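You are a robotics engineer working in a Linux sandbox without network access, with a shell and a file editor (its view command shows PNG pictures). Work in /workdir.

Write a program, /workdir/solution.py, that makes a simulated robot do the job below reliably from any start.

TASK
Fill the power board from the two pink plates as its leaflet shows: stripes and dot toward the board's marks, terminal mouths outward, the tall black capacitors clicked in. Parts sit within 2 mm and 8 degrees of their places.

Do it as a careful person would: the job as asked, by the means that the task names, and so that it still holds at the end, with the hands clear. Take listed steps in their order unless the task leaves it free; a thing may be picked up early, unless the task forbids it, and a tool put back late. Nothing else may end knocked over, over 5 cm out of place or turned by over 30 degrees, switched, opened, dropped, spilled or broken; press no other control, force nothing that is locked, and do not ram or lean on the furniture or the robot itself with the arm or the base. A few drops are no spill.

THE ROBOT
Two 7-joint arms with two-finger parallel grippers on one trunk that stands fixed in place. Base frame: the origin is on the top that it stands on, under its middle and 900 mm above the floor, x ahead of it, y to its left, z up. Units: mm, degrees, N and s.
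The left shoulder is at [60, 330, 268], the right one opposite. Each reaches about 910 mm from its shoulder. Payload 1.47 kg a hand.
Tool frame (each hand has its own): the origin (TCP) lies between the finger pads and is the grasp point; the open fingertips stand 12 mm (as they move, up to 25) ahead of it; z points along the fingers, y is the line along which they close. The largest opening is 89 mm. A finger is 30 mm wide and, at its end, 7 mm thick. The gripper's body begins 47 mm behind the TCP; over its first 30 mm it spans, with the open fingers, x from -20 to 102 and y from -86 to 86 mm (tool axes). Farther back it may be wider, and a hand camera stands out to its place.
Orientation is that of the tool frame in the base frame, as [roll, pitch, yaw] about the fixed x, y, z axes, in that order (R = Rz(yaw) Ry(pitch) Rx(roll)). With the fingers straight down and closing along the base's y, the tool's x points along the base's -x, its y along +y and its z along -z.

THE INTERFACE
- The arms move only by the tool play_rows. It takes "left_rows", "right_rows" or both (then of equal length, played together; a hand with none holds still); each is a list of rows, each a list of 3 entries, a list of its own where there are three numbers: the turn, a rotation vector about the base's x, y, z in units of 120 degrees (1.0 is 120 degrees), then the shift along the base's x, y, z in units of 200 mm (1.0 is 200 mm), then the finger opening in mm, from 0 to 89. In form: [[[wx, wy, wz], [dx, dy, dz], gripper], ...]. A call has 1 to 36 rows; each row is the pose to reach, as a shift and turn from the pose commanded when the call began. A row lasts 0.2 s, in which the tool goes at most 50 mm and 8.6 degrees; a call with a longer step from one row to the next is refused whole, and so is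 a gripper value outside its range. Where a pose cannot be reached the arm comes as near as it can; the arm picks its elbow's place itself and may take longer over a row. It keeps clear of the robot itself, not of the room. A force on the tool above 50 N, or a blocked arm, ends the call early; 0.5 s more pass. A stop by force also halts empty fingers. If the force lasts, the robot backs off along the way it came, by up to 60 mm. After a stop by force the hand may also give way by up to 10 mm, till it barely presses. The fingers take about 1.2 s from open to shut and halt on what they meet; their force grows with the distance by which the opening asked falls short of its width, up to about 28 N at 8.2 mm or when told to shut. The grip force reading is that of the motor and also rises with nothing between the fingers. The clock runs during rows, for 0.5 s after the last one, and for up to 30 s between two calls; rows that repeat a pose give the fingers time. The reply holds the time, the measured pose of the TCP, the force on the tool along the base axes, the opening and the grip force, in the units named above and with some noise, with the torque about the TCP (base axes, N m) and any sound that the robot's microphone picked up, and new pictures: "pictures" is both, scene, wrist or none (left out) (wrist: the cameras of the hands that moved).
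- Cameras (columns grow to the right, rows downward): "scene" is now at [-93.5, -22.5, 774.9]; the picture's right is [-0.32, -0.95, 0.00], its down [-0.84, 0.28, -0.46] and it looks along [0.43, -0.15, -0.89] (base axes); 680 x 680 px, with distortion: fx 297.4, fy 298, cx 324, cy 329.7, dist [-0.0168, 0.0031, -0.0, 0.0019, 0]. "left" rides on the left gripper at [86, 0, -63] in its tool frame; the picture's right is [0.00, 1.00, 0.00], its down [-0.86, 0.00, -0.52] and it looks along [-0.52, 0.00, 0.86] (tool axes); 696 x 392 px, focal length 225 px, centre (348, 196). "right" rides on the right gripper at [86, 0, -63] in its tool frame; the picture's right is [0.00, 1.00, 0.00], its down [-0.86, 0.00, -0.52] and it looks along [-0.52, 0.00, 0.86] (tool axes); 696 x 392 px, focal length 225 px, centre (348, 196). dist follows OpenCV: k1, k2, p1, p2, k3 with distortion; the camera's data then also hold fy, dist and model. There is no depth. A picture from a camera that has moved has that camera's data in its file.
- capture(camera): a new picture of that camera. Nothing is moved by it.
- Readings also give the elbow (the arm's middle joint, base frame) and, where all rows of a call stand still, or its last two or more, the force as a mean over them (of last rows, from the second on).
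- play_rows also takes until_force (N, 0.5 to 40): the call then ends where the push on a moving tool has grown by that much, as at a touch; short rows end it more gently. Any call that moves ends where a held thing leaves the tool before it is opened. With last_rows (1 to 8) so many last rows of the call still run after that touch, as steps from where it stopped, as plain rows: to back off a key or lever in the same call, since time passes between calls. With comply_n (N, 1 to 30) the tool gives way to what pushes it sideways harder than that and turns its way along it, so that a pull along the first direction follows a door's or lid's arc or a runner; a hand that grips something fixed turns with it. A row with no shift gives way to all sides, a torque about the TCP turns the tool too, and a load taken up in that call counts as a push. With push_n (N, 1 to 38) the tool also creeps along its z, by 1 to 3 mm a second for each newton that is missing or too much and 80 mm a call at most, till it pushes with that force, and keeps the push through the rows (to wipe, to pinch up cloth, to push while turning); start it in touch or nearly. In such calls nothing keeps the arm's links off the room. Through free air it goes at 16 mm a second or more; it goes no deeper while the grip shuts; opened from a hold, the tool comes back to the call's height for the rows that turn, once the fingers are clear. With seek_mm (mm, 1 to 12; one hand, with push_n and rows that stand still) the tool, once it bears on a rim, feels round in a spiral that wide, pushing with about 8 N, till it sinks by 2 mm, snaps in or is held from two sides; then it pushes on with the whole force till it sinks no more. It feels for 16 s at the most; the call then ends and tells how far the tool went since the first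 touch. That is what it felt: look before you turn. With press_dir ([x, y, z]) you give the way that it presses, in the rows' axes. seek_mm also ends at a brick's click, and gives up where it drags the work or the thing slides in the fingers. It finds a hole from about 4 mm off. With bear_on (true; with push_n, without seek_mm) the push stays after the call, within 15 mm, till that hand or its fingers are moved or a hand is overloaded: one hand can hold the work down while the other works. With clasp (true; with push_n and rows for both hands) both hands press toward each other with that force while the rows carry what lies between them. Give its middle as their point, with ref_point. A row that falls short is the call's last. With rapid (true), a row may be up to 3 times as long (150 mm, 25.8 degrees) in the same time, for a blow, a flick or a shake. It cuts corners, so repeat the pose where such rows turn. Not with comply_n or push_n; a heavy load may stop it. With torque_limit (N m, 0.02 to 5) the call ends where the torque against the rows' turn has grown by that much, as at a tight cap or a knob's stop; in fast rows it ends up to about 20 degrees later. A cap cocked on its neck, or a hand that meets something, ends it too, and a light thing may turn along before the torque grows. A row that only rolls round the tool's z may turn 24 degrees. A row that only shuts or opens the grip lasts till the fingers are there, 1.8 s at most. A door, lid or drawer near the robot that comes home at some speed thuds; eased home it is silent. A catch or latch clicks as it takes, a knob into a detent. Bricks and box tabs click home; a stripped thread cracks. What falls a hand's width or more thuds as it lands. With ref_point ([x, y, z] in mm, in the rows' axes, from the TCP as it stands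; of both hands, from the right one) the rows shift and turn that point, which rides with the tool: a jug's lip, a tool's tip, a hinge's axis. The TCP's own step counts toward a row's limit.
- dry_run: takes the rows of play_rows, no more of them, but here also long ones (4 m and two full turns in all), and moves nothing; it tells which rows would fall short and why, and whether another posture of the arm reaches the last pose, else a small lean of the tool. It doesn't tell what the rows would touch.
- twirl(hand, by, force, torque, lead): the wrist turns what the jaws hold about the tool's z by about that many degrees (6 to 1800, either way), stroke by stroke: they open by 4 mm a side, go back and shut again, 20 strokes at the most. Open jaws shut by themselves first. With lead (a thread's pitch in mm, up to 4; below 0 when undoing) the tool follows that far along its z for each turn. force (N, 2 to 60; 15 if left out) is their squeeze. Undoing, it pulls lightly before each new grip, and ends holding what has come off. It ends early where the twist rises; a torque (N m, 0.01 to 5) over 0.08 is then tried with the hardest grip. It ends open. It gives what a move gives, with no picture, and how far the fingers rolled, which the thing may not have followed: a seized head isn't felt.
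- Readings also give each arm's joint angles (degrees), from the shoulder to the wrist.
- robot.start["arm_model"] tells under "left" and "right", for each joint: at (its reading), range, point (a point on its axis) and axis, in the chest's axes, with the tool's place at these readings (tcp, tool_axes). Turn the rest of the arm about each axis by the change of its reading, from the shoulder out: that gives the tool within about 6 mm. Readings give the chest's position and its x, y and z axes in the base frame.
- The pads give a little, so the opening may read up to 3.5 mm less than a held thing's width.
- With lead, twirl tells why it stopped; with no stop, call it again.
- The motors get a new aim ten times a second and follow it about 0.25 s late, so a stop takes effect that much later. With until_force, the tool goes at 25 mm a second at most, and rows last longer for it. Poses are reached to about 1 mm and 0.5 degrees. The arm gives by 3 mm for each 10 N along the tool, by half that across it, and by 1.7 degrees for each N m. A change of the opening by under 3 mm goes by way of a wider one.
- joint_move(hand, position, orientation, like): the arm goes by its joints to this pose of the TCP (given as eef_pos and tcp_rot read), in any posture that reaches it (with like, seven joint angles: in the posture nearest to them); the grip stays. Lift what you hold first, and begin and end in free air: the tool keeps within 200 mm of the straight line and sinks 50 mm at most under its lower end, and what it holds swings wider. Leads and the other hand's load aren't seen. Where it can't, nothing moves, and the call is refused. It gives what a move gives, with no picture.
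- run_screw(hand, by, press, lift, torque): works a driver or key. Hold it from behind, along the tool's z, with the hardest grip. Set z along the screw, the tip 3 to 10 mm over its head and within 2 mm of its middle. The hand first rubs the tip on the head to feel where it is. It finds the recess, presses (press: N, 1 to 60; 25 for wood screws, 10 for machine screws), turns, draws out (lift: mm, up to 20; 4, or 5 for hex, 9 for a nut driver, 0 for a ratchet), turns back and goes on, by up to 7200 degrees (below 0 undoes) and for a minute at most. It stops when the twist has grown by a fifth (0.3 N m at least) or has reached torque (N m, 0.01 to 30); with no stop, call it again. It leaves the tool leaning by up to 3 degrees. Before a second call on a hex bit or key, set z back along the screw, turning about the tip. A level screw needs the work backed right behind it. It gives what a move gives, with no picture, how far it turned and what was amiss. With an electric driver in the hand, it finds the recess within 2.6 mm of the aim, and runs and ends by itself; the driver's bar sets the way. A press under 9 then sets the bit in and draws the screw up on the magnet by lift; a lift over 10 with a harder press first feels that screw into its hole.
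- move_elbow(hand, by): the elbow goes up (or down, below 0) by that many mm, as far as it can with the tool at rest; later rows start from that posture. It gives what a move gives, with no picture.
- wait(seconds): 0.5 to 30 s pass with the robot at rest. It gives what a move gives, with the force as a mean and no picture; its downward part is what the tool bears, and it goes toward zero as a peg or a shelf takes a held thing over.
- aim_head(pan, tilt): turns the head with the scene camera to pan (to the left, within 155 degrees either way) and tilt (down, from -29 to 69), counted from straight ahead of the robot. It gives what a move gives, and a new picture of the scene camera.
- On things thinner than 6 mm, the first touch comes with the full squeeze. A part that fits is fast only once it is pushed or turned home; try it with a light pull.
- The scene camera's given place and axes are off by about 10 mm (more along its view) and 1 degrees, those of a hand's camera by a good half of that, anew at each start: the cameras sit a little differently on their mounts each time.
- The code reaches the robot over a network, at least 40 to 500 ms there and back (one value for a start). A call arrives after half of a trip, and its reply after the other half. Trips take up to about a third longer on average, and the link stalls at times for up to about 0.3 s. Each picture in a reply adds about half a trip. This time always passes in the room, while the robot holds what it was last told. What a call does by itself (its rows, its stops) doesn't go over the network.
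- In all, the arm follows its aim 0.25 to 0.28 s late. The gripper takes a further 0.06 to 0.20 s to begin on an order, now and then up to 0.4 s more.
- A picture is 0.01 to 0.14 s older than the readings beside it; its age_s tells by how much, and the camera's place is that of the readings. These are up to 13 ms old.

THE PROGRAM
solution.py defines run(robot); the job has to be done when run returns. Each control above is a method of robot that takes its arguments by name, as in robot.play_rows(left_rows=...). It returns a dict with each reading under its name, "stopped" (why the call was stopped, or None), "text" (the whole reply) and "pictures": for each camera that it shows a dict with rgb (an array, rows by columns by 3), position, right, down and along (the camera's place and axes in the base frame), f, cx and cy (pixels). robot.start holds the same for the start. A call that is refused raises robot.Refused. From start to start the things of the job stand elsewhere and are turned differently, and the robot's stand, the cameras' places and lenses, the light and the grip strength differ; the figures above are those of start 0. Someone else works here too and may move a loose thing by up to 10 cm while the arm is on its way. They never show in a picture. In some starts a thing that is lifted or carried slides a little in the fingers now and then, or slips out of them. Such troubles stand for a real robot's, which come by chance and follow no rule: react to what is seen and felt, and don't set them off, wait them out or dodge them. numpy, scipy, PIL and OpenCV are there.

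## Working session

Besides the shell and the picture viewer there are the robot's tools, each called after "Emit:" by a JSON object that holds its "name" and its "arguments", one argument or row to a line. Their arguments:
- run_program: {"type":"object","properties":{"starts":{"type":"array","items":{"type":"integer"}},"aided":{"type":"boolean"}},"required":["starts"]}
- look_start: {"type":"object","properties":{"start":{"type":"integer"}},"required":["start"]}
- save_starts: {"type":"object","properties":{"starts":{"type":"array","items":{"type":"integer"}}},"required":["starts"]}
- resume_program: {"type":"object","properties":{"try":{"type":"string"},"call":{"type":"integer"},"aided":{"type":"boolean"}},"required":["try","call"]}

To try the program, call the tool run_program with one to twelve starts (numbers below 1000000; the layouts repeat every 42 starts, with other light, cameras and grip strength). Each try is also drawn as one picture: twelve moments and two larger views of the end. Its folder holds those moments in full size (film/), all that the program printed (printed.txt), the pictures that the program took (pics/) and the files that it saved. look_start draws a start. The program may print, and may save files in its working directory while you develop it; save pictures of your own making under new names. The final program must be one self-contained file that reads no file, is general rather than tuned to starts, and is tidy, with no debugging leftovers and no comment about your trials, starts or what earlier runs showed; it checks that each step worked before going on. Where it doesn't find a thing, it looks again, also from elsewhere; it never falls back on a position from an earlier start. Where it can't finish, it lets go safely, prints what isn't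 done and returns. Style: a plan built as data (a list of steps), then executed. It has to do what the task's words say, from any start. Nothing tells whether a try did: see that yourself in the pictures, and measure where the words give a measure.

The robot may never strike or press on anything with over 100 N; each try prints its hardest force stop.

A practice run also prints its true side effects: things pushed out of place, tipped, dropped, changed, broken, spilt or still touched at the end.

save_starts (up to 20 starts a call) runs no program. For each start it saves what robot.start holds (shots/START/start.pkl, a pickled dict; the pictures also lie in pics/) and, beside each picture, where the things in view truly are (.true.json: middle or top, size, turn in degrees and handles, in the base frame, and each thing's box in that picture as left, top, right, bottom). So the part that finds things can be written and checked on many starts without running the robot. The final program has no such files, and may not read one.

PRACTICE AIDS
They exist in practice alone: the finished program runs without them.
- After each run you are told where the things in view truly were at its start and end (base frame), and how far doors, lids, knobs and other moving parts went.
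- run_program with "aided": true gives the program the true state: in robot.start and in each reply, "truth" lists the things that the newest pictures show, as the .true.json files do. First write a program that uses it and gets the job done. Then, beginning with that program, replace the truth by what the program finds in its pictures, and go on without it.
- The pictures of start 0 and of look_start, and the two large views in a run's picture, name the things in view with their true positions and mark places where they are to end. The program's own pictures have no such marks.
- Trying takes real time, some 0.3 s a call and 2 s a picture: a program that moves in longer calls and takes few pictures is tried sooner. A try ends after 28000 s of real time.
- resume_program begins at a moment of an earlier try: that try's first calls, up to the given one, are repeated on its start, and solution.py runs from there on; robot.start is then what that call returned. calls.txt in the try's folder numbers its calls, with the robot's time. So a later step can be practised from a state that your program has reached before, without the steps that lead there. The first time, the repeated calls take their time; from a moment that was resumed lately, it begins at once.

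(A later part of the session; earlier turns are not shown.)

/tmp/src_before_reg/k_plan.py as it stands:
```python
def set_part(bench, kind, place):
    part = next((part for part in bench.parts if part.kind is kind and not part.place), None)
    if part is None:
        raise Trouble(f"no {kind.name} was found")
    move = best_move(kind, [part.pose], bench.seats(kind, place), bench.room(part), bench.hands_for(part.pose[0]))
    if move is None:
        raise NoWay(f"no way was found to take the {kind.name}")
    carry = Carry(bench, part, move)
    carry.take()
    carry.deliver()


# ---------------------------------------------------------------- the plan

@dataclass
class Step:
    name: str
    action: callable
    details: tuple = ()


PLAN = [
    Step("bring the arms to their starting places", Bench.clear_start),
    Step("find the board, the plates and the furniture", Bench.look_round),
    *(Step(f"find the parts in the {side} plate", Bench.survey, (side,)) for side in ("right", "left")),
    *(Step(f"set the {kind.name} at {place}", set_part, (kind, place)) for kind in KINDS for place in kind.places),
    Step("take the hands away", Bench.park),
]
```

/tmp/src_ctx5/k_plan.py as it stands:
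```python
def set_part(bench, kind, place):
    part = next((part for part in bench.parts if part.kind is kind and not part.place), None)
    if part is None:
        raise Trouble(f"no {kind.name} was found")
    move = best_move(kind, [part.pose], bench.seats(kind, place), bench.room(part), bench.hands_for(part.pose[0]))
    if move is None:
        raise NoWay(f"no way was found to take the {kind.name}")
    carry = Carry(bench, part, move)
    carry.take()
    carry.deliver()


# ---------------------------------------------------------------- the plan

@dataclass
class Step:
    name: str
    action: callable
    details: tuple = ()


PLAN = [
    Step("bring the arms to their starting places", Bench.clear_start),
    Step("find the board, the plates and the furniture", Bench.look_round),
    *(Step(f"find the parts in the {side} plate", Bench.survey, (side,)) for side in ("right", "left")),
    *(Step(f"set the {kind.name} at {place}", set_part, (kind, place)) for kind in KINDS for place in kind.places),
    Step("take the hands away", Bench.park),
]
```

```bash
cd /workdir && cat src/k_plan.py dbg.py exp8.py build.py summ.py ctx.py; ls runs/019_start170 runs/019_start185 | head -40
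```

```text
# ---------------------------------------------------------------- choosing the next move

MOST_MOVES = 7
STAGE_YAWS = (0, 180, 90, 270, 45, 225, 135, 315)


def clear_spots(bench, part):
    """A few spots on the table with much room round them, where a part can be put down and taken anew."""
    room = bench.room(part)
    spots = grid(120, 300, 20).reshape(-1, 3) + (250, -60, 0)
    bases = [rod_distance(spots, top * (1, 1, 0), top, 110) for top in SHOULDER.values()]
    space = np.min([distance_from(room.furniture + room.floors[1:] + room.things, spots + Z * 5), *bases], axis=0)
    chosen = []
    for index in np.argsort(-space):
        if len(chosen) < 3 and space[index] > 35 and all(length(spots[index] - spot) > 110 for spot in chosen):
            chosen.append(spots[index])
    return sorted(chosen, key=lambda spot: length(spot - part.pose[0]))


def stages(bench, part):
    """Where a part can be left on its way, as lists of poses with the same side on top; upright ones first."""
    kind, up = part.kind, part.pose[1][2]
    turns = [turn for turn in (0, 180, 90, 270) if all(np.linalg.norm(kind.tips - tip, axis=1).min() < 0.1
                                                       for tip in kind.tips @ rot_z(turn).T)]
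    ups = [side for side in rest_ups(kind) if side[2] > -0.5 or not (kind.round or kind is CHOKE)]
    if kind.round and abs(up[2]) < 0.7:
        ups = [rot_z(np.degrees(np.arctan2(up[1], up[0]))) @ side for side in ups]
    return ([[turned(hole, turn) for turn in turns] for hole in bench.free_holes(kind)]
            + [[rest_pose(kind, side, spot, yaw) for yaw in STAGE_YAWS]
               for side in sorted(ups, key=lambda side: -2 * side[2] - side @ up) for spot in clear_spots(bench, part)])


def tipped(kind, pose, up):
    """A pose on the table tipped a little toward that direction being on top; let go, the part settles by itself."""
    rotation = pose[1] @ rot_vec(14 * np.cross(up, pose[1][2]))
    place = about_middle(kind, pose, rotation)[0]
    return place - Z * to_world((place, rotation), kind.hull)[:, 2].min(), rotation


def staging_move(bench, part, start, targets):
    """A move of a part from a pose to one of the targets; what is laid down is not turned all the way."""
    if targets and targets[0][1][2, 2] < 0.9:
        targets = [tipped(part.kind, target, start[1][2]) for target in targets]
    return targets and best_move(part.kind, [start], targets, bench.room(part), bench.hands_for(start[0]))


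def move_toward(bench, part, seats):
    """The first of the fewest moves that bring a part to one of the seats, or None."""
    stops = stages(bench, part)

    @lru_cache(maxsize=None)
    def useful(stop, moves):
        """The poses of a stop from which that many moves lead to a seat."""
        return [pose for pose in stops[stop] if first_move(pose, moves)]

    def first_move(start, moves):
        if moves == 1:
            return staging_move(bench, part, start, seats)
        return next(filter(None, (staging_move(bench, part, start, useful(stop, moves - 1)) for stop in range(len(stops))
                                  if staging_move(bench, part, start, stops[stop]))), None)

    counts = (1, 2, 3, 4) if part.sure or part.upright else (2, 1, 3, 4)
    return next(filter(None, (first_move(part.pose, moves) for moves in counts)), None)


def rough_move(bench, part):
    """A move to a clear spot with the fingers across the part in any direction that they have room for, or None."""
    points = to_world(part.pose, np.vstack([part.kind.tips] + [solid.corners for solid in part.solids]))
    body, moves = to_world(part.pose, part.kind.hull), []
    targets = [flat_pose(*spot, yaw) for spot in clear_spots(bench, part) for yaw in STAGE_YAWS]
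    for yaw in range(0, 180, 15):
        low, high = (end(points @ rot_z(yaw), axis=0) for end in (np.min, np.max))
        frame = flat_pose(*rot_z(yaw) @ np.r_[(low + high)[:2] / 2, low[2]], yaw)
        along, width, height = high - low
        lump = Lump(to_local(frame, body), {90: Span(width, along / 4, 0.2 * height, 0.8 * height)})
        move = targets and best_move(lump, [frame], targets, bench.room(part), bench.hands_for(frame[0]))
        if move:
            inner = compose(invert(frame), part.pose)
            hold = replace(move.hold, tool=compose(invert(inner), move.hold.tool), rough=True)
            moves.append(Move(move.hand, hold, part.pose, compose(move.target, inner), move.cost + width / 2))
    return min(moves, key=lambda move: move.cost, default=None)


def move_aside(bench, part):
    """A move that takes a part out of the way, or None."""
    moves = (staging_move(bench, part, part.pose, stop) for stop in stages(bench, part))
    return next(filter(None, moves), None) or rough_move(bench, part)


def hindrance(bench, part, pose):
    """A part nearby that leaves the hand no room at a part with that pose, or None."""
    near = sorted(bench.others(part), key=lambda other: block_of(other).distance(to_world(pose, part.kind.hull)).min())
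    for count in range(min(len(near), 5) + 1):
        if best_move(part.kind, [pose], [pose], bench.room(part, *near[:count]), bench.hands_for(pose[0])):
            return near[count - 1] if count else None
    return None


def next_move(bench, kind, place):
    """A part and its move that bring the filling of a place nearer; parts that have fallen come first."""
    parts = sorted((part for part in bench.parts if part.kind is kind and not part.place),
                   key=lambda part: bench.is_in_holes(part.pose))
    if not parts:
        raise Trouble(f"no {kind.name} was found")
    seats = bench.seats(kind, place)

    def choices():
        blocker = hindrance(bench, parts[0], seats[0])
        yield blocker, blocker and move_aside(bench, blocker)
        yield from ((part, move_toward(bench, part, seats)) for part in parts)
        for part in parts:
            blocker = hindrance(bench, part, part.pose)
            yield blocker, blocker and move_aside(bench, blocker)
            yield part, rough_move(bench, part)

    for part, move in choices():
        if move:
            return part, move
    bench.barred.clear()
    raise Trouble(f"no way was found to bring the {kind.name} to its place")


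def set_part(bench, kind, place):
    for _ in range(MOST_MOVES):
        Carry(bench, *next_move(bench, kind, place)).run()
        if bench.is_set(place):
            return
    raise Trouble(f"the {kind.name} did not get to its place")


# ---------------------------------------------------------------- the plan

@dataclass(eq=False)
class Step:
    """An action on the bench. Without a check it is done once it has gone well, and later steps depend on it."""
    name: str
    action: callable
    check: callable = None
    tries: int = 3


def setting(kind, place):
    return Step(f"set the {kind.name} at {place}", lambda bench: set_part(bench, kind, place),
                lambda bench: bench.is_set(place), tries=6)


PLAN = [
    Step("bring the arms to their starting places", Bench.clear_start),
    Step("find the board, the plates and the furniture", Bench.look_round),
    Step("find the parts in the right plate", lambda bench: bench.survey("right")),
    Step("find the parts in the left plate", lambda bench: bench.survey("left")),
    Step("keep pictures of the bench", Bench.remember),
    Step("take stock after a trouble", take_stock, lambda bench: not bench.in_doubt, tries=8),
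    *(setting(kind, place) for kind in KINDS for place in kind.places),
    Step("check the filled board", take_stock, lambda bench: bench.checked),
    Step("take the hands away", Bench.park, lambda bench: bench.working is None),
]


def run(robot):
    """Always do the first step of the plan that is not done, so that what comes undone is made good in order."""
    bench, done, failures = Bench(robot), set(), Counter()

    def undone():
        return [step for step in PLAN if not (step.check(bench) if step.check else step in done)]

    while step := next((step for step in undone() if failures[step] < step.tries or not step.check), None):
        if failures[step] == step.tries:
            break
        try:
            step.action(bench)
            done.add(step)
        except Trouble as trouble:
            print(f"Trouble in '{step.name}': {trouble}")
            failures[step] += 1
            bench.back_off()
    print("\n".join(f"Not done: {step.name}" for step in undone()) or "The board is filled.")


# ---- development logging
import pickle as _pk, time as _tm, traceback as _tb
_log=open('log.txt','w',buffering=1);_views=[];_TR=[];_T={}
np.set_printoptions(precision=2,suppress=True,linewidth=220)
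def LOG(*a): print(*a,file=_log)
def _sh(p): return p and np.round(np.r_[p[0],Rotation.from_matrix(p[1]).as_euler('xyz',degrees=True)],2)
_read=Arm.read;_look=Arm.look
def _r(s,rep):
    _read(s,rep)
    ex={k:v for k,v in rep.items() if k not in s.robot.start and 'mean' not in k and 'allow' not in k and 'so far' not in k and 'stopped' not in k and k!='truth'}
    LOG('    .',s.hand[0],rep['time'],np.round(s.pose[0],1),'q',np.round(s.joints).astype(int),'F',np.round(s.force,1),'g',s.opening,rep[s.hand+'_finger_force'],(rep['stopped'] or '')[:160],ex or '')
def _l(s):
    rep=s.call('capture',camera=s.hand);_TR.append(rep.get('truth') or []);v=View(rep['pictures'][s.hand],s.pose,s.opening,s.camera)
    _pk.dump(dict(hand=s.hand,rgb=v.rgb.astype(np.uint8),tool=v.tool,opening=v.opening,error=s.camera.error,pink=s.camera.pink,f=v.given_focal,cx=v.centre[0],cy=v.centre[1],time=s.reply['time'],truth=rep.get('truth')),open('view%03d.pkl'%len(_views),'wb'))
    LOG('  VIEW',len(_views),{k:x for k,x in rep.items() if k in('heard',)} or '');_views.append(0);return v
Arm.read=_r;Arm.look=_l
def _wrap(owner,name,show):
    d=globals() if owner is None else None
    if (name not in d) if d else not hasattr(owner,name): return
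    f=d[name] if d else getattr(owner,name)
    def g(*a,**k):
        t=_tm.process_time()
        try: r=f(*a,**k)
        except Exception as e:
            if not getattr(e,'_l',0):
                e._l=1;LOG('!!',name,type(e).__name__,e)
                if not isinstance(e,Trouble): LOG(_tb.format_exc())
            raise
        m=show(r,*a)
        if m is not None: LOG(' ',name,m,'(%.1fs)'%(_tm.process_time()-t))
        return r
    if d: d[name]=g
    else: setattr(owner,name,g)
_depth=[0]
_ms=measure_standing
def measure_standing(v,p,o):
    _depth[0]+=1;r=_ms(v,p,o);_depth[0]-=1;LOG('  part',p.kind.name,_sh(p.pose)[[0,1,2,5]],'%.2f %.0f'%r);return r
_rc=recognise
def recognise(v,k,s,o):
    _depth[0]+=1;r=_rc(v,k,s,o);_depth[0]-=1;LOG('  recognise',k.name,len(v),np.round(s),'q %.2f'%r[1],r[0] and (np.round(r[0].middle,1),'up',r[0].pose[1][2],r[0].sure),[(t['centre'],t['tilt']) for t in _TR[-1] if _same(k,t) and length(np.array(t['centre'][:2])-s[:2])<40]);return r
def _same(kind,t):
    return kind.name.split()[0].split('-')[0] in t['name'] and kind.name.split()[-1] in t['name']
_it=is_there
def is_there(v,p,o):
    _depth[0]+=1;p0=p.pose;pose,share=fit_part(v,p,NUDGED,o,np.eye(3));m,pl=shown_area(v,Part(p.kind,pose),o);r=_it(v,p,o);_depth[0]-=1
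    LOG('  is_there',p.kind.name,r,'share %.2f colour %.2f'%(share,m/max(pl,1)),_sh(compose(invert(p0),pose)),p.place and _sh(compose(invert(_B[0].seats(p.kind,p.place)[0]),pose))[[0,1,5]]);return r
_B=[];_bi=Bench.__init__
def _b(s,r): _bi(s,r);_B.append(s)
Bench.__init__=_b
_nm=lambda p:p.kind.name if hasattr(p,'kind') else 'assembly'
_wrap(None,'fit_part',lambda r,v,p,*a:None if _depth[0] else '%s share %.2f moved %s'%(_nm(p),r[1],_sh(compose(invert(p.pose),r[0]))))
_wrap(None,'calibrate',lambda r,c,S,b:'%s %.2f %s %s'%(_sh(r[0]),r[1],c.error,[len(x[1]) for x in S]))
_wrap(Bench,'follow_board',lambda r,b,*a:'%s %s'%(r,_sh(b.board)[[0,1,2,5]]))
_wrap(None,'spot_board',lambda r,*a:str(r and _sh(r)[[0,1,2,5]]))
_wrap(None,'patches',lambda r,*a:str([np.round(_sh(p)[[0,1,5]]).tolist() for p in r]))
_wrap(None,'find_parts',lambda r,*a:len(r))
_ci=Carry.__init__
def _c(s,b,p,m):
    R=m.hold.tool[1]
    LOG('== %s %s from %s to %s tool %s -> %s cost %.1f'%(p.kind.name,m.hand+' ROUGH'*m.hold.rough,_sh(m.start),_sh(m.target),np.round(_sh(compose(m.start,m.hold.tool))),np.round(_sh(compose(m.target,m.hold.tool))[3:]),m.cost));_ci(s,b,p,m)
Carry.__init__=_c
_wrap(Carry,'measure_held',lambda r,s,*a:_sh(compose(s.held,s.hold.tool)))
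_wrap(Carry,'push_in',lambda r,s:'%s height %.2f'%(r,s.height()))
_wrap(Carry,'is_fast',lambda r,s:str(r))
_wrap(Carry,'let_go',lambda r,s:'place %s off %s'%(s.part.place,_sh(compose(invert(s.target),s.part.pose))))
_wrap(Carry,'find_from_above',lambda r,s,v:'%s colour %.2f'%(r,np.divide(*shown_area([v],s.part,s.bench.others(s.part)))))
_wrap(Carry,'give_up',lambda r,s:'done')
_wrap(None,'next_move',lambda r,*a:'')
_wrap(None,'examine',lambda r,b,k,s:'%s %s'%(k.name,r))
_wrap(None,'search',lambda r,b,k,l:'missing %s'%[k.name for k in b.missing()])
_wrap(None,'find_table',lambda r,*a:str(r[0]))
_wrap(None,'find_leaflet',lambda r,*a:str(_sh(r)))
for _n in ('check_board','check_plate'): _wrap(None,_n,lambda r,*a:'lost %s'%[p.kind.name for p in r])
def _step(st):
    f=st.action
    def g(b): LOG('####',st.name);return f(b)
    st.action=g
for _s in PLAN: _step(_s)
_run=run
def run(robot):
    t0=_tm.process_time();_run(robot);b=_B[0];bad=[];worst=[0,0]
    if 'truth' in robot.start and b.board:
        b.use('right');n=len(_TR);list(islice(b.views(b.board[0],BOARD_VIEWS+tuple(((x,y),130,0,-25) for x in (-50,50) for y in (-70,70)))  ,0,None,2));b.park()
        T=[t for tr in _TR[n:] for t in tr];pal=[t for t in T if 'pallet' in t['name']][-1];B=flat_pose(*pal['centre'][:2],19,pal['yaw'])
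        for k in KINDS:
            for pl in k.places:
                c=to_world(b.board,np.r_[pl,0]+k.middle-Z*PIN_LENGTH/2);m=[t for t in T if _same(k,t) and length(t['centre']-c)<8]
                if not m: bad.append(k.name[:6]+' unseen');continue
                t=m[-1];dy=wrap(t['yaw']-yaw_of(b.board[1]));dy=wrap(2*dy)/2 if k.two_way else dy;e=length(t['centre']-c);worst=np.maximum(worst,[e,abs(dy)])
                if e>2 or abs(dy)>5 or t['tilt']>2: bad.append('%s %.1f %.0f t%s'%(k.name[:6],e,dy,t['tilt']))
    print('views',len(_views),'worst',np.round(worst,1),bad,'cpu %.0f'%(_tm.process_time()-t0))
for _n in ('take','line_up','insert','deliver','hover_over'): _wrap(Carry,_n,lambda r,*a:None)
for _n in ('travel','glide','call'): _wrap(Arm,_n,lambda r,*a:None)


# ---- practice only: let the part fall at a random moment of some carries
_rng=np.random.default_rng();_swing=Arm.swing;_deliver=Carry.deliver;_armed=[0];_count=[0]
def _dl(s):
    routine=s.bench.is_in_holes(s.part.pose) and s.place
    if routine and _count[0]<DROPS and _rng.random()<RATE*(1.6 if len(s.kind.places)==1 else 0.8):
        _count[0]+=1;arm=s.arm;go=arm.travel
        def travel(choices,blocks=BENCH_TOP):
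            del arm.travel;goal=next(iter(choices));stops=arm.course(blocks).route(arm.joints,goal)
            if not stops: raise NoWay('no way')
            pts=[arm.joints]+stops;f=_rng.uniform(0,1)*len(stops);k=int(f)
            for q in stops[:k]+[pts[k]+(f-k)*(pts[k+1]-pts[k])]:
                for j in split_leg(arm.hand,arm.joints,q): arm.swing(tool_pose(arm.hand,j),j)
            d=(s.target[0]-arm.pose[0])*(1,1,0)
            arm.move(shifted(arm.aim,d/max(1,length(d))*_rng.uniform(0,10)),grip=s.hold.opening+4,step=6,rest=4);arm.move(shifted(arm.aim,Z*25));arm.move(grip=0,rest=2)
            LOG('#### FORCED DROP',s.kind.name);raise Trouble('forced drop')
        arm.travel=travel
    try: _deliver(s)
    finally: s.arm.__dict__.pop('travel',None)
Carry.deliver=_dl
DROPS,RATE=3,0.2
"""build.py [extra files]: solution.py = src/[a-h]*.py + extras"""
import sys,glob
open('solution.py','w').write(''.join(open(f).read() for f in sorted(glob.glob('src/*.py'))+sys.argv[1:]))
"""summ.py RUN: per start, one line per carry"""
import sys,re,glob
for f in sorted(glob.glob(f'runs/{sys.argv[1]}_start{sys.argv[2] if len(sys.argv)>2 else "*"}/log.txt')):
    out=[]
    for l in open(f):
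        l=re.sub(r'\s+',' ',l).replace('[ ','[').strip()
        if l.startswith('=='): out.append('\n'+l[3:8].strip()+' '+re.search('(left|right) from',l).group(1)[0])
        elif not out: continue
        elif l.startswith('push_in'): out.append('in' if 'True' in l else 'OUT');out[-1]+=re.search(r'height (\S+)',l).group(1)[:-1]
        elif 'first touch' in l: out.append('seek')
        elif l.startswith('is_fast'): out.append(l[:13])
        elif l.startswith('follow_board False'): out.append('noboard')
        elif l.startswith('let_go'):
            v=[float(x) for x in re.search(r'off \[(.*?)\]',l).group(1).split()];out.append(('SET' if 'None' not in l else 'put')+'(%.1f %.1f %.0f)'%(v[0],v[1],v[5]))
        elif l.startswith('!!') and 'no free way' not in l: out.append('!'+l.split(' ',3)[3][:70])
        elif l.startswith('####'): out.append(l[3:16])
    print(f.split('/')[1],' '.join(out).replace(' \n',' | ').replace('\n',''))
"""ctx.py run start pattern before [after] [nth]: compact log context"""
import sys,re,glob
f=glob.glob(f'runs/{sys.argv[1]}_start{sys.argv[2]}/log.txt')[0];L=open(f).read().split('\n')
hits=[i for i,l in enumerate(L) if re.search(sys.argv[3],l)]
b=int(sys.argv[4]);a=int(sys.argv[5]) if len(sys.argv)>5 else 0
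if len(sys.argv)>6: hits=[hits[int(sys.argv[6])]]
for i in hits:
    for l in L[max(0,i-b):i+a+1]:
        if l.strip().startswith(('take ','line_up','let_go')): continue
        l=re.sub(r' q \[.*?\]','',l) if 'Q' not in sys.argv else l;l=re.sub(r'\(\d+\.\ds\)','',l);l=re.sub(r'stopped( in row \d+)? \((left|right) hand\): ','S:',l);l=l.replace('the force on the tool changed by as much as was asked','force');l=re.sub(r'; the commanded.*?($|\{)',r' \1',l)
        print(re.sub(r'\s+',' ',l).replace('[ ','[')[:230])
    print('--')
runs/019_start170:
log.txt
pics
printed.txt
solution.py
view000.pkl
view001.pkl
view002.pkl
view003.pkl
view004.pkl
view005.pkl
view006.pkl
view007.pkl
view008.pkl
view009.pkl
view010.pkl
view011.pkl
view012.pkl
view013.pkl
view014.pkl
view015.pkl
view016.pkl
view017.pkl
view018.pkl
view019.pkl
view020.pkl
view021.pkl
view022.pkl
view023.pkl
view024.pkl
view025.pkl
view026.pkl
view027.pkl
view028.pkl
view029.pkl
view030.pkl
view031.pkl
view032.pkl
view033.pkl
view034.pkl
```

```bash
cd /workdir && for s in 170 171 172 173 189 185; do echo "== $s: $(ls runs/019_start$s/view*.pkl 2>/dev/null| wc -l) views; $(ls runs/019_start$s | grep -v view | tr '\n' ' ')"; cat runs/019_start$s/printed.txt | cut -c1-200; tail -n 3 runs/019_start$s/log.txt | cut -c1-200; done; python summ.py 019; df -h /workdir /tmp; du -sh runs
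```

```text
== 170: 344 views; log.txt pics printed.txt solution.py 
Trouble in 'set the film capacitor at (-84, -28)': forced drop
Trouble in 'set the film capacitor at (-84, -28)': the film capacitor did not stay as it was put
Trouble in 'set the film capacitor at (-40, -28)': the left arm has no free way
Trouble in 'set the film capacitor at (-40, -28)': the right arm has no free way
Trouble in 'set the mains terminal at (-70, -64)': forced drop
Trouble in 'set the mains terminal at (-70, -64)': the left arm has no free way
Trouble in 'set the mains terminal at (-70, -64)': the right arm has no free way
Trouble in 'set the output relay at (76, -28)': forced drop
Trouble in 'set the output relay at (76, -28)': the right arm has no free way
  fit_part fuse holder share 0.82 moved [-0.07 -0.05 -0.   -0.1  -0.46  0.3 ] (0.0s)
  measure_held [-0.28  0.17 -0.76 -0.43  0.25  0.22] (0.0s)
  follow_board True [ 312.94 -224.22   18.89 -103.63] (0.0s)
== 171: 379 views; log.txt pics printed.txt solution.py 
Trouble in 'set the mains terminal at (-70, -64)': forced drop
Trouble in 'set the mains terminal at (-70, -64)': the left arm has no free way
Trouble in 'set the mains terminal at (-70, -64)': the right arm has no free way
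Trouble in 'set the mains terminal at (-70, -64)': the left arm has no free way
Trouble in 'set the mains terminal at (-70, -64)': the left arm has no free way
Trouble in 'set the mains terminal at (-70, -64)': the right arm was stopped on its way (stopped (right hand): the force on the tool passed its limit at 50 N (the readings are from after the stop); th
Trouble in 'take stock after a trouble': the right arm was stopped on its way (stopped (right hand): the force on the tool passed its limit at 50 N (the readings are from after the stop); the commande
  is_there snap-in capacitor True share 0.93 colour 0.85 [ 0.04  0.31  0.1   0.21  0.13 -0.52] None
  check_plate lost [] (2.9s)
    . r 2623.5 [ 210.1 -590.   260.3] q [-147  -22   69  118 -159  -72  -26] F [ 0.1 -0.2 -0.6] g 88.5 0.1  
== 172: 404 views; log.txt pics printed.txt solution.py 
Trouble in 'set the bridge rectifier at (-42, 8)': forced drop
Trouble in 'set the bridge rectifier at (-42, 8)': the left arm has no free way
Trouble in 'set the bridge rectifier at (-42, 8)': the right arm has no free way
Trouble in 'set the mains terminal at (-70, -64)': forced drop
Trouble in 'set the mains terminal at (-70, -64)': the left arm has no free way
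Trouble in 'set the mains terminal at (-70, -64)': the left arm has no free way
Trouble in 'set the mains terminal at (-70, -64)': the left arm has no free way
Trouble in 'set the mains terminal at (-70, -64)': the left arm has no free way
Trouble in 'set the ring choke at (-84, 8)': forced drop
    . r 2837.9 [ 363.9 -374.4  112.6] q [  -2   28  -22  112 -158  -68  -33] F [-0.4  1.1 -0.7] g 87.9 0.0  
    . r 2839.5 [ 377.1 -459.7  102.4] q [  18   46  -53  101 -156  -73  -43] F [-0.5 -0.4 -0.8] g 88.0 0.0  
  VIEW 403 
== 173: 379 views; log.txt pics printed.txt solution.py 
Trouble in 'set the film capacitor at (-84, -28)': the left arm was stopped on its way (stopped (left hand): the held thing left the tool; the commanded pose is now the measured one)
Trouble in 'set the film capacitor at (-84, -28)': the left arm has no free way
Trouble in 'set the film capacitor at (-84, -28)': the left arm has no free way
Trouble in 'set the mains terminal at (-70, -64)': the mains terminal is not between the fingers
Trouble in 'set the mains terminal at (-70, -64)': the left arm has no free way
Trouble in 'set the mains terminal at (-70, -64)': the right arm has no free way
Trouble in 'set the mains terminal at (-70, -64)': the left arm has no free way
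    . r 2762.7 [ 147.6 -444.2  110.5] q [   0   29  -82  147 -148  -66  155] F [-0.4  0.3  0. ] g 87.7 0.0  
    . r 2768.1 [ 235.2 -435.8  107.6] q [  45   40  -82  136 -154  -62  -59] F [0.2 0.1 0.9] g 87.7 0.1  
    . r 2769.4 [ 181.4 -435.7   92.6] q [  48   37  -88  146 -156  -55  -63] F [ 0.1 -0.3 -0.3] g 87.7 0.0  
== 189: 376 views; log.txt pics printed.txt solution.py 
Trouble in 'set the output terminal at (76, -64)': forced drop
Trouble in 'set the output terminal at (76, -64)': the right arm has no free way
Trouble in 'set the output terminal at (76, -64)': the right arm has no free way
Trouble in 'set the output terminal at (76, -64)': the right arm has no free way
Trouble in 'set the output terminal at (76, -64)': the right arm has no free way
Trouble in 'set the output terminal at (76, -64)': the right arm has no free way
Trouble in 'set the filter capacitor at (-4, 8)': forced drop
Trouble in 'set the filter capacitor at (29, 8)': forced drop
Trouble in 'set the filter capacitor at (29, 8)': no way was found to bring the filter capacitor to its place
Trouble in 'set the filter capacitor at (29, 8)': no way was found to bring the filter capacitor to its place
Trouble in 'set the filter capacitor at (29, 8)': no way was found to bring the filter capacitor to its place
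Trouble in 'set the filter capacitor at (29, 8)': the right arm did not arrive (stopped in row 3 (right hand): the force on the tool changed by as much as was asked; the commanded pose now lies on the
  search missing ['filter capacitor', 'filter capacitor'] (6.2s)
    . r 2453.5 [ 290.1 -368.8   90. ] q [ -95  -16   75  147 -155  -40  -90] F [-0.8  0.3 -0.1] g 87.5 0.0  
    . r 2454.4 [ 287.3 -368.6   75.7] q [-100  -15   81  148 -156  -37  -90] F [ 0.4  0.1 -0.3] g 87.5 0.1  
== 185: 342 views; calls.txt film film.png log.txt pics printed.txt solution.py 
Trouble in 'set the film capacitor at (-84, -28)': the left arm has no free way
Trouble in 'set the mains terminal at (-70, -64)': forced drop
Trouble in 'set the mains terminal at (-70, -64)': the left arm has no free way
Trouble in 'set the mains terminal at (-70, -64)': the right arm has no free way
Trouble in 'set the mains terminal at (-70, -64)': the left arm was stopped on its way (stopped (left hand): the held thing left the tool; the commanded pose is now the measured one)
Trouble in 'set the mains terminal at (-70, -64)': the board is not where it was
Trouble in 'set the fuse holder at (94, 8)': the right arm was stopped on its way (stopped (right hand): the held thing left the tool; the commanded pose is now the measured one)
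The board is filled.
views 342 worst [1.8 1.2] ['snap-i unseen'] cpu 483
!! travel NoWay the right arm has no free way
!! travel NoWay the right arm has no free way
    . r 2659.9 [ 209.8 -590.4  260.5] q [-147  -22   69  118 -159  -72  -26] F [-0.5 -0.2  0.1] g 88.6 0.1  
Filesystem      Size  Used Avail Use% Mounted on
/dev/vda        252G  7.9G   74G  10% /
/dev/vda        252G  7.9G   74G  10% /
6.2G	runsTraceback (most recent call last):
  File "/workdir/summ.py", line 7, in <module>
    if l.startswith('=='): out.append('\n'+l[3:8].strip()+' '+re.search('(left|right) from',l).group(1)[0])
                                                              ^^^^^^^^^^^^^^^^^^^^^^^^^^^^^^^^^^^^^^
AttributeError: 'NoneType' object has no attribute 'group'
```

```bash
cd /workdir && for s in 170 171 172 173 189 185; do echo "$s: start $(stat -c %y runs/019_start$s/solution.py | cut -c12-19) view0 $(stat -c %y runs/019_start$s/view000.pkl | cut -c12-19) end $(stat -c %y runs/019_start$s/log.txt | cut -c12-19) calls $(grep -c '^    \.' runs/019_start$s/log.txt) pics $(ls runs/019_start$s/pics | wc -l) last $(grep '^    \.' runs/019_start$s/log.txt | tail -n 1 | cut -c1-20)"; done; for s in 168 169; do echo "$s: view0 $(stat -c %y runs/018_start$s/view000.pkl | cut -c12-19) end $(stat -c %y runs/018_start$s/log.txt | cut -c12-19)"; done; free -m; uptime; grep -h '!! ' runs/019_start*/log.txt | cut -c1-170 | sort | uniq -c | sort -rn | head -30
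```

```text
170: start 21:03:20 view0 21:03:39 end 22:05:06 calls 834 pics 694 last     . r 2327.9 [ 299
171: start 21:02:51 view0 21:03:09 end 22:05:08 calls 781 pics 764 last     . r 2623.5 [ 210
172: start 21:03:17 view0 21:03:38 end 22:05:06 calls 998 pics 814 last     . r 2839.5 [ 377
173: start 21:02:46 view0 21:03:09 end 22:05:07 calls 793 pics 764 last     . r 2769.4 [ 181
189: start 21:02:49 view0 21:03:09 end 22:05:07 calls 796 pics 758 last     . r 2454.4 [ 287
185: start 21:02:51 view0 21:03:13 end 21:58:02 calls 845 pics 690 last     . r 2659.9 [ 209
168: view0 20:16:24 end 20:53:18
169: view0 20:16:24 end 20:54:43
               total        used        free      shared  buff/cache   available
Mem:            3987         382        2838          13        1016        3604
Swap:              0           0           0
 22:06:51 up  5:21,  0 users,  load average: 0.29, 0.66, 1.16
    230 !! travel NoWay the right arm has no free way
    160 !! travel NoWay the left arm has no free way
     63 !! call NoWay the left arm refused (it found no way there; nothing moved)
     31 !! call NoWay the right arm refused (it found no way there; nothing moved)
     11 !! hover_over Trouble forced drop
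      3 !! next_move Trouble no way was found to bring the filter capacitor to its place
      2 !! travel Trouble the right arm was stopped on its way (stopped (right hand): the force on the tool passed its limit at 50 N (the readings are from after the stop); the c
      2 !! travel Trouble the left arm was stopped on its way (stopped (left hand): the held thing left the tool; the commanded pose is now the measured one)
      1 !! travel Trouble the right arm was stopped on its way (stopped (right hand): the held thing left the tool; the commanded pose is now the measured one)
      1 !! measure_held Trouble the mains terminal is not between the fingers
      1 !! line_up Trouble the board is not where it was
      1 !! let_go Trouble the film capacitor did not stay as it was put
      1 !! hover_over NoWay there is no room for the hand at the output terminal
      1 !! glide Trouble the right arm did not arrive (stopped in row 3 (right hand): the force on the tool changed by as much as was asked; the commanded pose now lies on the ro
```

```bash
cd /workdir && sed -i "s/re.search('(left|right) from',l)/re.search('(left|right)( ROUGH)? from',l)/" summ.py && python summ.py 019 | cut -c1-1800
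```

```text
019_start170 film l # FORCED DROP !forced drop # take stock  # set the fil | film l !the film capacitor did not stay as it was put # take stock  # set the fil | film l in0.3 SET(-0.7 -0.5 -1) # set the fil | film l put(-23.4 1.0 -0) | film l put(-10.6 -0.3 -2) | film l # take stock  # set the fil | film r # take stock  # set the fil | film l put(-7.3 0.4 180) | film l seek in-0.1 SET(-0.6 0.3 -0) # set the bri | bridg l in0.1 SET(-0.4 -0.4 0) # set the mai | mains l # FORCED DROP !forced drop # take stock  # set the mai | mains l put(-3.5 -19.3 0) | mains l put(340.9 1.0 -179) | mains l # take stock  # set the mai | mains r !the right arm refused (it found no way there; nothing moved) !the right arm refused (it found no way there; nothing moved) # take stock  # set the mai | mains l put(-9.9 0.0 -147) | mains l !the left arm refused (it found no way there; nothing moved) !the left arm refused (it found no way there; nothing moved) in0.1 put(-176.7 35.3 -89) | mains l in0.5 SET(-0.2 0.2 0) # set the out | outpu r seek in1.0 SET(0.5 0.3 -1) # set the out | outpu r seek in1.0 SET(-0.1 -0.4 -2) # set the out | outpu r in0.6 SET(0.6 -0.2 -2) # set the out | outpu r # FORCED DROP !forced drop # take stock  !the right arm refused (it found no way there; nothing moved) # set the out | outpu r !the right arm refused (it found no way there; nothing moved) !the right arm refused (it found no way there; nothing moved) !the right arm refused (it found no way there; nothing moved) !the right arm refused (it found no way there; nothing moved) # take stock  !the left arm refused (it found no way there; nothing moved) !the left arm refused (it found no way there; nothing moved) !the left arm refused (it found no way there; nothing moved) !the left arm refused (it found no way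 there; not
019_start171 film l in0.7 SET(-0.5 -0.2 -1) # set the fil | film l in0.0 SET(-0.2 0.2 2) # set the bri | bridg l seek in0.3 SET(-0.6 -0.5 0) # set the mai | mains l # FORCED DROP !forced drop # take stock  # set the mai | mains l put(305.5 0.7 -180) | mains l !the left arm refused (it found no way there; nothing moved) # take stock  # set the mai | mains r # take stock  # set the mai | mains l put(-9.1 0.4 134) | mains l put(0.0 0.0 0) # take stock  # set the mai | mains l put(-0.3 0.4 0) | mains l put(-0.1 0.3 0) | mains l put(0.1 0.6 0) | mains l put(0.2 0.5 0) | mains l put(-0.1 0.5 0) | mains l put(0.0 0.0 0) # take stock  # set the mai | mains l put(9.3 0.9 160) | mains r !the right arm was stopped on its way (stopped (right hand): the force  # take stock  !the right arm was stopped on its way (stopped (right hand): the force  # take stock 
019_start172 film l in0.9 SET(0.2 0.0 -1) # set the fil | film l seek in0.9 SET(-0.4 0.1 -0) # set the bri | bridg l # FORCED DROP !forced drop # take stock  # set the bri | bridg l put(-28.7 60.3 88) | bridg l # take stock  # set the bri | bridg r !the right arm refused (it found no way there; nothing moved) !the right arm refused (it found no way there; nothing moved) !the right arm refused (it found no way there; nothing moved) !the right arm refused (it found no way there; nothing moved) !the right arm refused (it found no way there; nothing moved) !the right arm refused (it found no way there; nothing moved) !the right arm refused (it found no way there; nothing moved) # take stock  # set the bri | bridg l put(-126.0 126.8 42) | bridg l in0.3 SET(0.0 0.3 0) # set the mai | mains l # FORCED DROP !forced drop # take stock  # set the mai | mains l !the left arm refused (it found no way there; nothing moved) !the left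 arm refused (it found no way there; nothing moved) !the left arm refused (it found no way there; nothing moved) !the left arm refused (it found no way there; nothing moved) # take stock  # set the mai | mains l put(-123.2 18.8 179) | mains l in0.2 put(214.9 -23.6 -120) | mains l !the left arm refused (it found no way there; nothing moved) !the left arm refused (it found no way there; nothing moved) !the left arm refused (it found no way there; nothing moved) !the left arm refused (it found no way there; nothing moved) put(0.0 0.0 0) # take stock  # set the mai | mains l !the left arm refused (it found no way there; nothing moved) !the left arm refused (it found no way there; nothing moved) !the left arm refused (it found no way there; nothing moved) put(34.8 -18.7 -44) | mains l put(-0.5 -0.1 -179) | mains l !the left arm refused (it found no way there; n
019_start173 film l !the left arm was stopped on its way (stopped (left hand): the held thi # take stock  # set the fil | film l # take stock  # set the fil | film l put(140.8 -111.4 -76) | film l !the left arm refused (it found no way there; nothing moved) !the left arm refused (it found no way there; nothing moved) !the left arm refused (it found no way there; nothing moved) !the left arm refused (it found no way there; nothing moved) !the left arm refused (it found no way there; nothing moved) !the left arm refused (it found no way there; nothing moved) put(0.0 0.0 0) # take stock  !the right arm refused (it found no way there; nothing moved) # set the fil | film l !the left arm refused (it found no way there; nothing moved) put(-5.4 -0.8 90) | film l seek in-0.5 noboard SET(-0.8 0.1 -2) # set the fil | film l in-0.1 SET(0.3 -0.3 -0) # set the bri | bridg l seek in0.2 SET(-0.6 0.1 -1) # set the mai | mains l !the mains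 terminal is not between the fingers # take stock  # set the mai | mains l put(-104.1 -3.4 -132) | mains l # take stock  # set the mai | mains r # take stock  !the right arm refused (it found no way there; nothing moved) # set the mai | mains l put(-6.9 0.0 -179) | mains l in0.1 put(208.2 -33.0 -129) | mains l put(2.9 197.9 -89) | mains l !the left arm refused (it found no way there; nothing moved) !the left arm refused (it found no way there; nothing moved) !the left arm refused (it found no way there; nothing moved) !the left arm refused (it found no way there; nothing moved) put(0.0 0.0 0) # take stock  # set the mai | mains l in-0.5 SET(0.2 0.2 3) # set the out | outpu r !there is no room for the hand at the output terminal
019_start185 film l !the left arm refused (it found no way there; nothing moved) !the left arm refused (it found no way there; nothing moved) !the left arm refused (it found no way there; nothing moved) !the left arm refused (it found no way there; nothing moved) !the left arm refused (it found no way there; nothing moved) !the left arm refused (it found no way there; nothing moved) in0.0 put(0.0 0.0 0) # take stock  # set the fil | film l in0.5 SET(-0.2 0.1 -1) # set the fil | film l in0.3 SET(0.4 0.2 -1) # set the bri | bridg l in-0.2 SET(-0.4 0.1 1) # set the mai | mains l # FORCED DROP !forced drop # take stock  # set the mai | mains l put(-81.0 -0.7 -7) | mains l # take stock  # set the mai | mains r # take stock  # set the mai | mains l !the left arm was stopped on its way (stopped (left hand): the held thi # take stock  # set the mai | mains l put(7.1 0.2 179) | mains l !the left arm refused (it found no way there; nothing moved) !the left arm refused (it found no way there; nothing moved) !the left arm refused (it found no way there; nothing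 moved) in0.3 put(-211.6 136.7 6) | mains l !the left arm refused (it found no way there; nothing moved) put(-19.1 -82.4 91) | mains l !the left arm refused (it found no way there; nothing moved) !the left arm refused (it found no way there; nothing moved) noboard !the board is not where it was !the left arm refused (it found no way there; nothing moved) put(0.0 0.0 0) # take stock  !the left arm refused (it found no way there; nothing moved) # set the mai | mains l !the left arm refused (it found no way there; nothing moved) in0.8 SET(0.2 0.2 0) # set the out | outpu r seek in1.0 SET(-0.0 -0.1 -1) # set the out | outpu r in1.3 SET(-0.7 -0.0 -0) # set the out | outpu r in0.9 SET(-0.3 0.2 1) # set the out | outpu r in0.8 SET(-
019_start189 film l in0.2 SET(0.1 0.2 1) # set the fil | film l in0.6 SET(0.2 0.3 -0) # set the bri | bridg l in0.2 SET(0.2 0.3 -0) # set the mai | mains l in0.6 SET(0.4 -0.5 0) # set the out | outpu r in0.4 SET(-0.8 -0.1 -3) # set the out | outpu r # FORCED DROP !forced drop # take stock  # set the out | outpu r !the right arm refused (it found no way there; nothing moved) !the right arm refused (it found no way there; nothing moved) !the right arm refused (it found no way there; nothing moved) !the right arm refused (it found no way there; nothing moved) put(0.0 0.0 0) # take stock  # set the out | outpu r !the right arm refused (it found no way there; nothing moved) !the right arm refused (it found no way there; nothing moved) !the right arm refused (it found no way there; nothing moved) !the right arm refused (it found no way there; nothing moved) put(0.0 0.0 0) # take stock  # set the out | outpu r !the right arm refused (it found no way there; nothing moved) !the right arm refused (it found no way there; nothing moved) put(0.0 0.0 0) # take stock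  # set the out | outpu r !the right arm refused (it found no way there; nothing moved) !the right arm refused (it found no way there; nothing moved) !the right arm refused (it found no way there; nothing moved) !the right arm refused (it found no way there; nothing moved) put(0.0 0.0 0) # take stock  # set the out | outpu r put(0.0 0.0 0) # take stock  # set the out | outpu r in0.0 SET(0.2 -0.1 -1) # set the out | outpu r in0.6 SET(0.0 -0.1 -0) # set the fil | filte r # FORCED DROP !forced drop # take stock  # set the fil | filte r in0.2 SET(-0.1 -0.1 1) # set the fil | filte r # FORCED DROP !forced drop # take stock  # set the fil !no way was found to bring the filter capacitor to its place # take stock  # set the fil !n
```

```bash
cd /workdir && grep -n '^==\|^####\|^!!' runs/019_start185/log.txt | cut -c1-220 | sed 's/  */ /g' | head -90
```

```text
3:#### bring the arms to their starting places
12:#### find the board, the plates and the furniture
40:#### find the parts in the right plate
60:#### find the parts in the left plate
81:!! travel NoWay the left arm has no free way
99:#### keep pictures of the bench
113:#### set the film capacitor at (-84, -28)
115:== film capacitor left from [321.8 18.48 12.01 0.01 0. 172.63] to [ 307.16 -148.33 19. 0. 0. -94.19] tool [322. 18. 40. 180. -0. -7.] -> [180. 0. 86.] cost 1.8
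137:!! call NoWay the left arm refused (it found no way there; nothing moved)
138:!! call NoWay the left arm refused (it found no way there; nothing moved)
139:!! call NoWay the left arm refused (it found no way there; nothing moved)
140:!! call NoWay the left arm refused (it found no way there; nothing moved)
141:!! travel NoWay the left arm has no free way
145:!! call NoWay the left arm refused (it found no way there; nothing moved)
146:!! call NoWay the left arm refused (it found no way there; nothing moved)
162:!! travel NoWay the left arm has no free way
184:#### take stock after a trouble
202:!! travel NoWay the left arm has no free way
209:!! travel NoWay the left arm has no free way
210:!! travel NoWay the left arm has no free way
211:!! travel NoWay the left arm has no free way
242:#### set the film capacitor at (-84, -28)
244:== film capacitor left from [329.66 89.48 12.17 0.14 0.09 83.34] to [ 308.49 -148.18 19.55 0. 0. -94.26] tool [ 330. 90. 40. -180. 0. 83.] -> [180. 0. -94.] cost 1.3
285:#### set the film capacitor at (-40, -28)
287:== film capacitor left from [321.28 18.92 12.49 0.17 -0.09 171.46] to [ 304.32 -192.4 19.46 0. 0. -94.31] tool [ 321. 19. 41. -180. -0. 171.] -> [-180. 0. -94.] cost 1.7
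325:#### set the bridge rectifier at (-42, 8)
327:== bridge rectifier left from [367.19 12.66 12.35 -0.08 -0.05 -6.89] to [ 340.58 -193.42 19.22 0. 0. -94.27] tool [ 367. 13. 40. -180. 0. 173.] -> [180. 0. 86.] cost 3.0
366:#### set the mains terminal at (-70, -64)
368:== mains terminal left from [279.4 57.02 12.32 -0.09 0.07 -97.28] to [ 270.43 -159.21 19.72 0. 0. -94.21] tool [279. 57. 41. 180. 0. -97.] -> [-180. 0. -94.] cost 0.6
389:#### FORCED DROP mains terminal
390:!! hover_over Trouble forced drop
393:#### take stock after a trouble
415:!! travel NoWay the left arm has no free way
422:!! travel NoWay the left arm has no free way
423:!! travel NoWay the left arm has no free way
424:!! travel NoWay the left arm has no free way
458:!! travel NoWay the left arm has no free way
482:#### set the mains terminal at (-70, -64)
484:== mains terminal left from [305.51 -58.67 7.42 91.5 0.33 -6.62] to [ 139.07 -140. 6.94 90.37 0.08 -90. ] tool [ 304. -70. 28. -180. -2. 83.] -> [-180. -0. -0.] cost 3.3
537:== mains terminal left from [ 139.79 -140.07 6.95 89.04 -0.46 -89.4 ] to [279.83 57.35 12. 0.01 -0.01 -95.72] tool [ 109. -140. 27. 179. -64. 2.] -> [180. 25. -6.] cost 13.9
539:!! travel NoWay the left arm has no free way
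544:#### take stock after a trouble
566:!! travel NoWay the left arm has no free way
573:!! travel NoWay the left arm has no free way
574:!! travel NoWay the left arm has no free way
575:!! travel NoWay the left arm has no free way
626:#### set the mains terminal at (-70, -64)
628:== mains terminal right from [ 140.1 -140.01 7.24 89.47 -0.12 -89.45] to [279.83 57.35 12. 0.01 -0.01 -95.72] tool [ 109. -140. 27. 180. -64. 1.] -> [180. 25. -6.] cost 17.6
633:!! travel NoWay the right arm has no free way
636:#### take stock after a trouble
680:!! travel NoWay the left arm has no free way
688:!! travel NoWay the left arm has no free way
689:!! travel NoWay the left arm has no free way
690:!! travel NoWay the left arm has no free way
717:#### set the mains terminal at (-70, -64)
719:== mains terminal left from [ 139.95 -140.11 7.2 89.23 -0.4 -89.45] to [ 123.58 -146.42 6.83 89.81 -0.1 135. ] tool [ 129. -140. 28. -180. -1. -179.] -> [-180. -0. 45.] cost 4.3
738:!! travel Trouble the left arm was stopped on its way (stopped (left hand): the held thing left the tool; the commanded pose is now the measured one)
743:#### take stock after a trouble
765:!! travel NoWay the left arm has no free way
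772:!! travel NoWay the left arm has no free way
773:!! travel NoWay the left arm has no free way
774:!! travel NoWay the left arm has no free way
831:#### set the mains terminal at (-70, -64)
833:== mains terminal left from [ 138.54 -132.62 7.19 88.39 -0.6 -53.42] to [ 120.93 -140. 6.84 89.61 -0.15 90. ] tool [ 130. -139. 28. -179. -2. -143.] -> [-180. -0. -0.] cost 3.9
885:== mains terminal left from [ 122.11 -140.28 7.54 90.14 -1.37 90.2 ] to [279.83 57.35 12. -0.01 0.01 84.28] tool [ 153. -141. 29. 178. -55. -178.] -> [-180. 35. 174.] cost 14.8
905:!! call NoWay the left arm refused (it found no way there; nothing moved)
906:!! call NoWay the left arm refused (it found no way there; nothing moved)
907:!! call NoWay the left arm refused (it found no way there; nothing moved)
942:== mains terminal left from [280.72 57.66 29.49 179.91 -0.09 83.05] to [ 158.81 140.02 18.63 179.91 -76. -179.91] tool [281. 64. 43. 180. 15. 83.] -> [ 180. -61. -180.] cost 9.7
961:!! call NoWay the left arm refused (it found no way there; nothing moved)
995:== mains terminal left from [ 143.95 138.82 15.43 -122.47 89.94 -122.41] to [ 270.01 -159.49 20.59 0. 0. -94.3 ] tool [ 176. 139. 28. -180. -60. 180.] -> [180. 30. 86.] cost 10.9
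1015:!! call NoWay the left arm refused (it found no way there; nothing moved)
1016:!! call NoWay the left arm refused (it found no way there; nothing moved)
1024:!! line_up Trouble the board is not where it was
1043:!! call NoWay the left arm refused (it found no way there; nothing moved)
1066:#### take stock after a trouble
1087:!! travel NoWay the left arm has no free way
1094:!! travel NoWay the left arm has no free way
1095:!! travel NoWay the left arm has no free way
1096:!! travel NoWay the left arm has no free way
1129:!! call NoWay the left arm refused (it found no way there; nothing moved)
1148:#### set the mains terminal at (-70, -64)
1150:== mains terminal left from [143.47 138.36 15.43 -81.47 89.72 -81.57] to [ 270.84 -158.72 18.53 0. 0. -94.3 ] tool [ 176. 138. 28. -179. -60. 179.] -> [180. 30. 86.] cost 10.9
1168:!! call NoWay the left arm refused (it found no way there; nothing moved)
1192:#### set the output terminal at (22, -64)
1194:== output terminal right from [ 256.52 -409.08 12.68 0.29 -0.15 -91.3 ] to [ 263.71 -250.17 18.93 0. 0. -94.31] tool [ 256. -409. 41. -180. -0. -91.] -> [-180. 0. -94.] cost 1.3
1238:#### set the output terminal at (76, -64)
1240:== output terminal right from [ 254.5 -456.96 12.75 -0.19 0.29 87.86] to [ 259.52 -304.98 19.15 0. 0. -94.45] tool [ 254. -457. 41. 180. 0. 88.] -> [-180. 0. -94.] cost 2.1
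1278:#### set the output relay at (22, -28)
1280:== output relay right from [ 301.47 -420.65 12.17 0.54 -0.13 88.3 ] to [ 299.84 -253.96 19.18 0. 0. -94.47] tool [ 302. -421. 40. -179. -0. 88.] -> [-180. 0. -94.] cost 2.7
```

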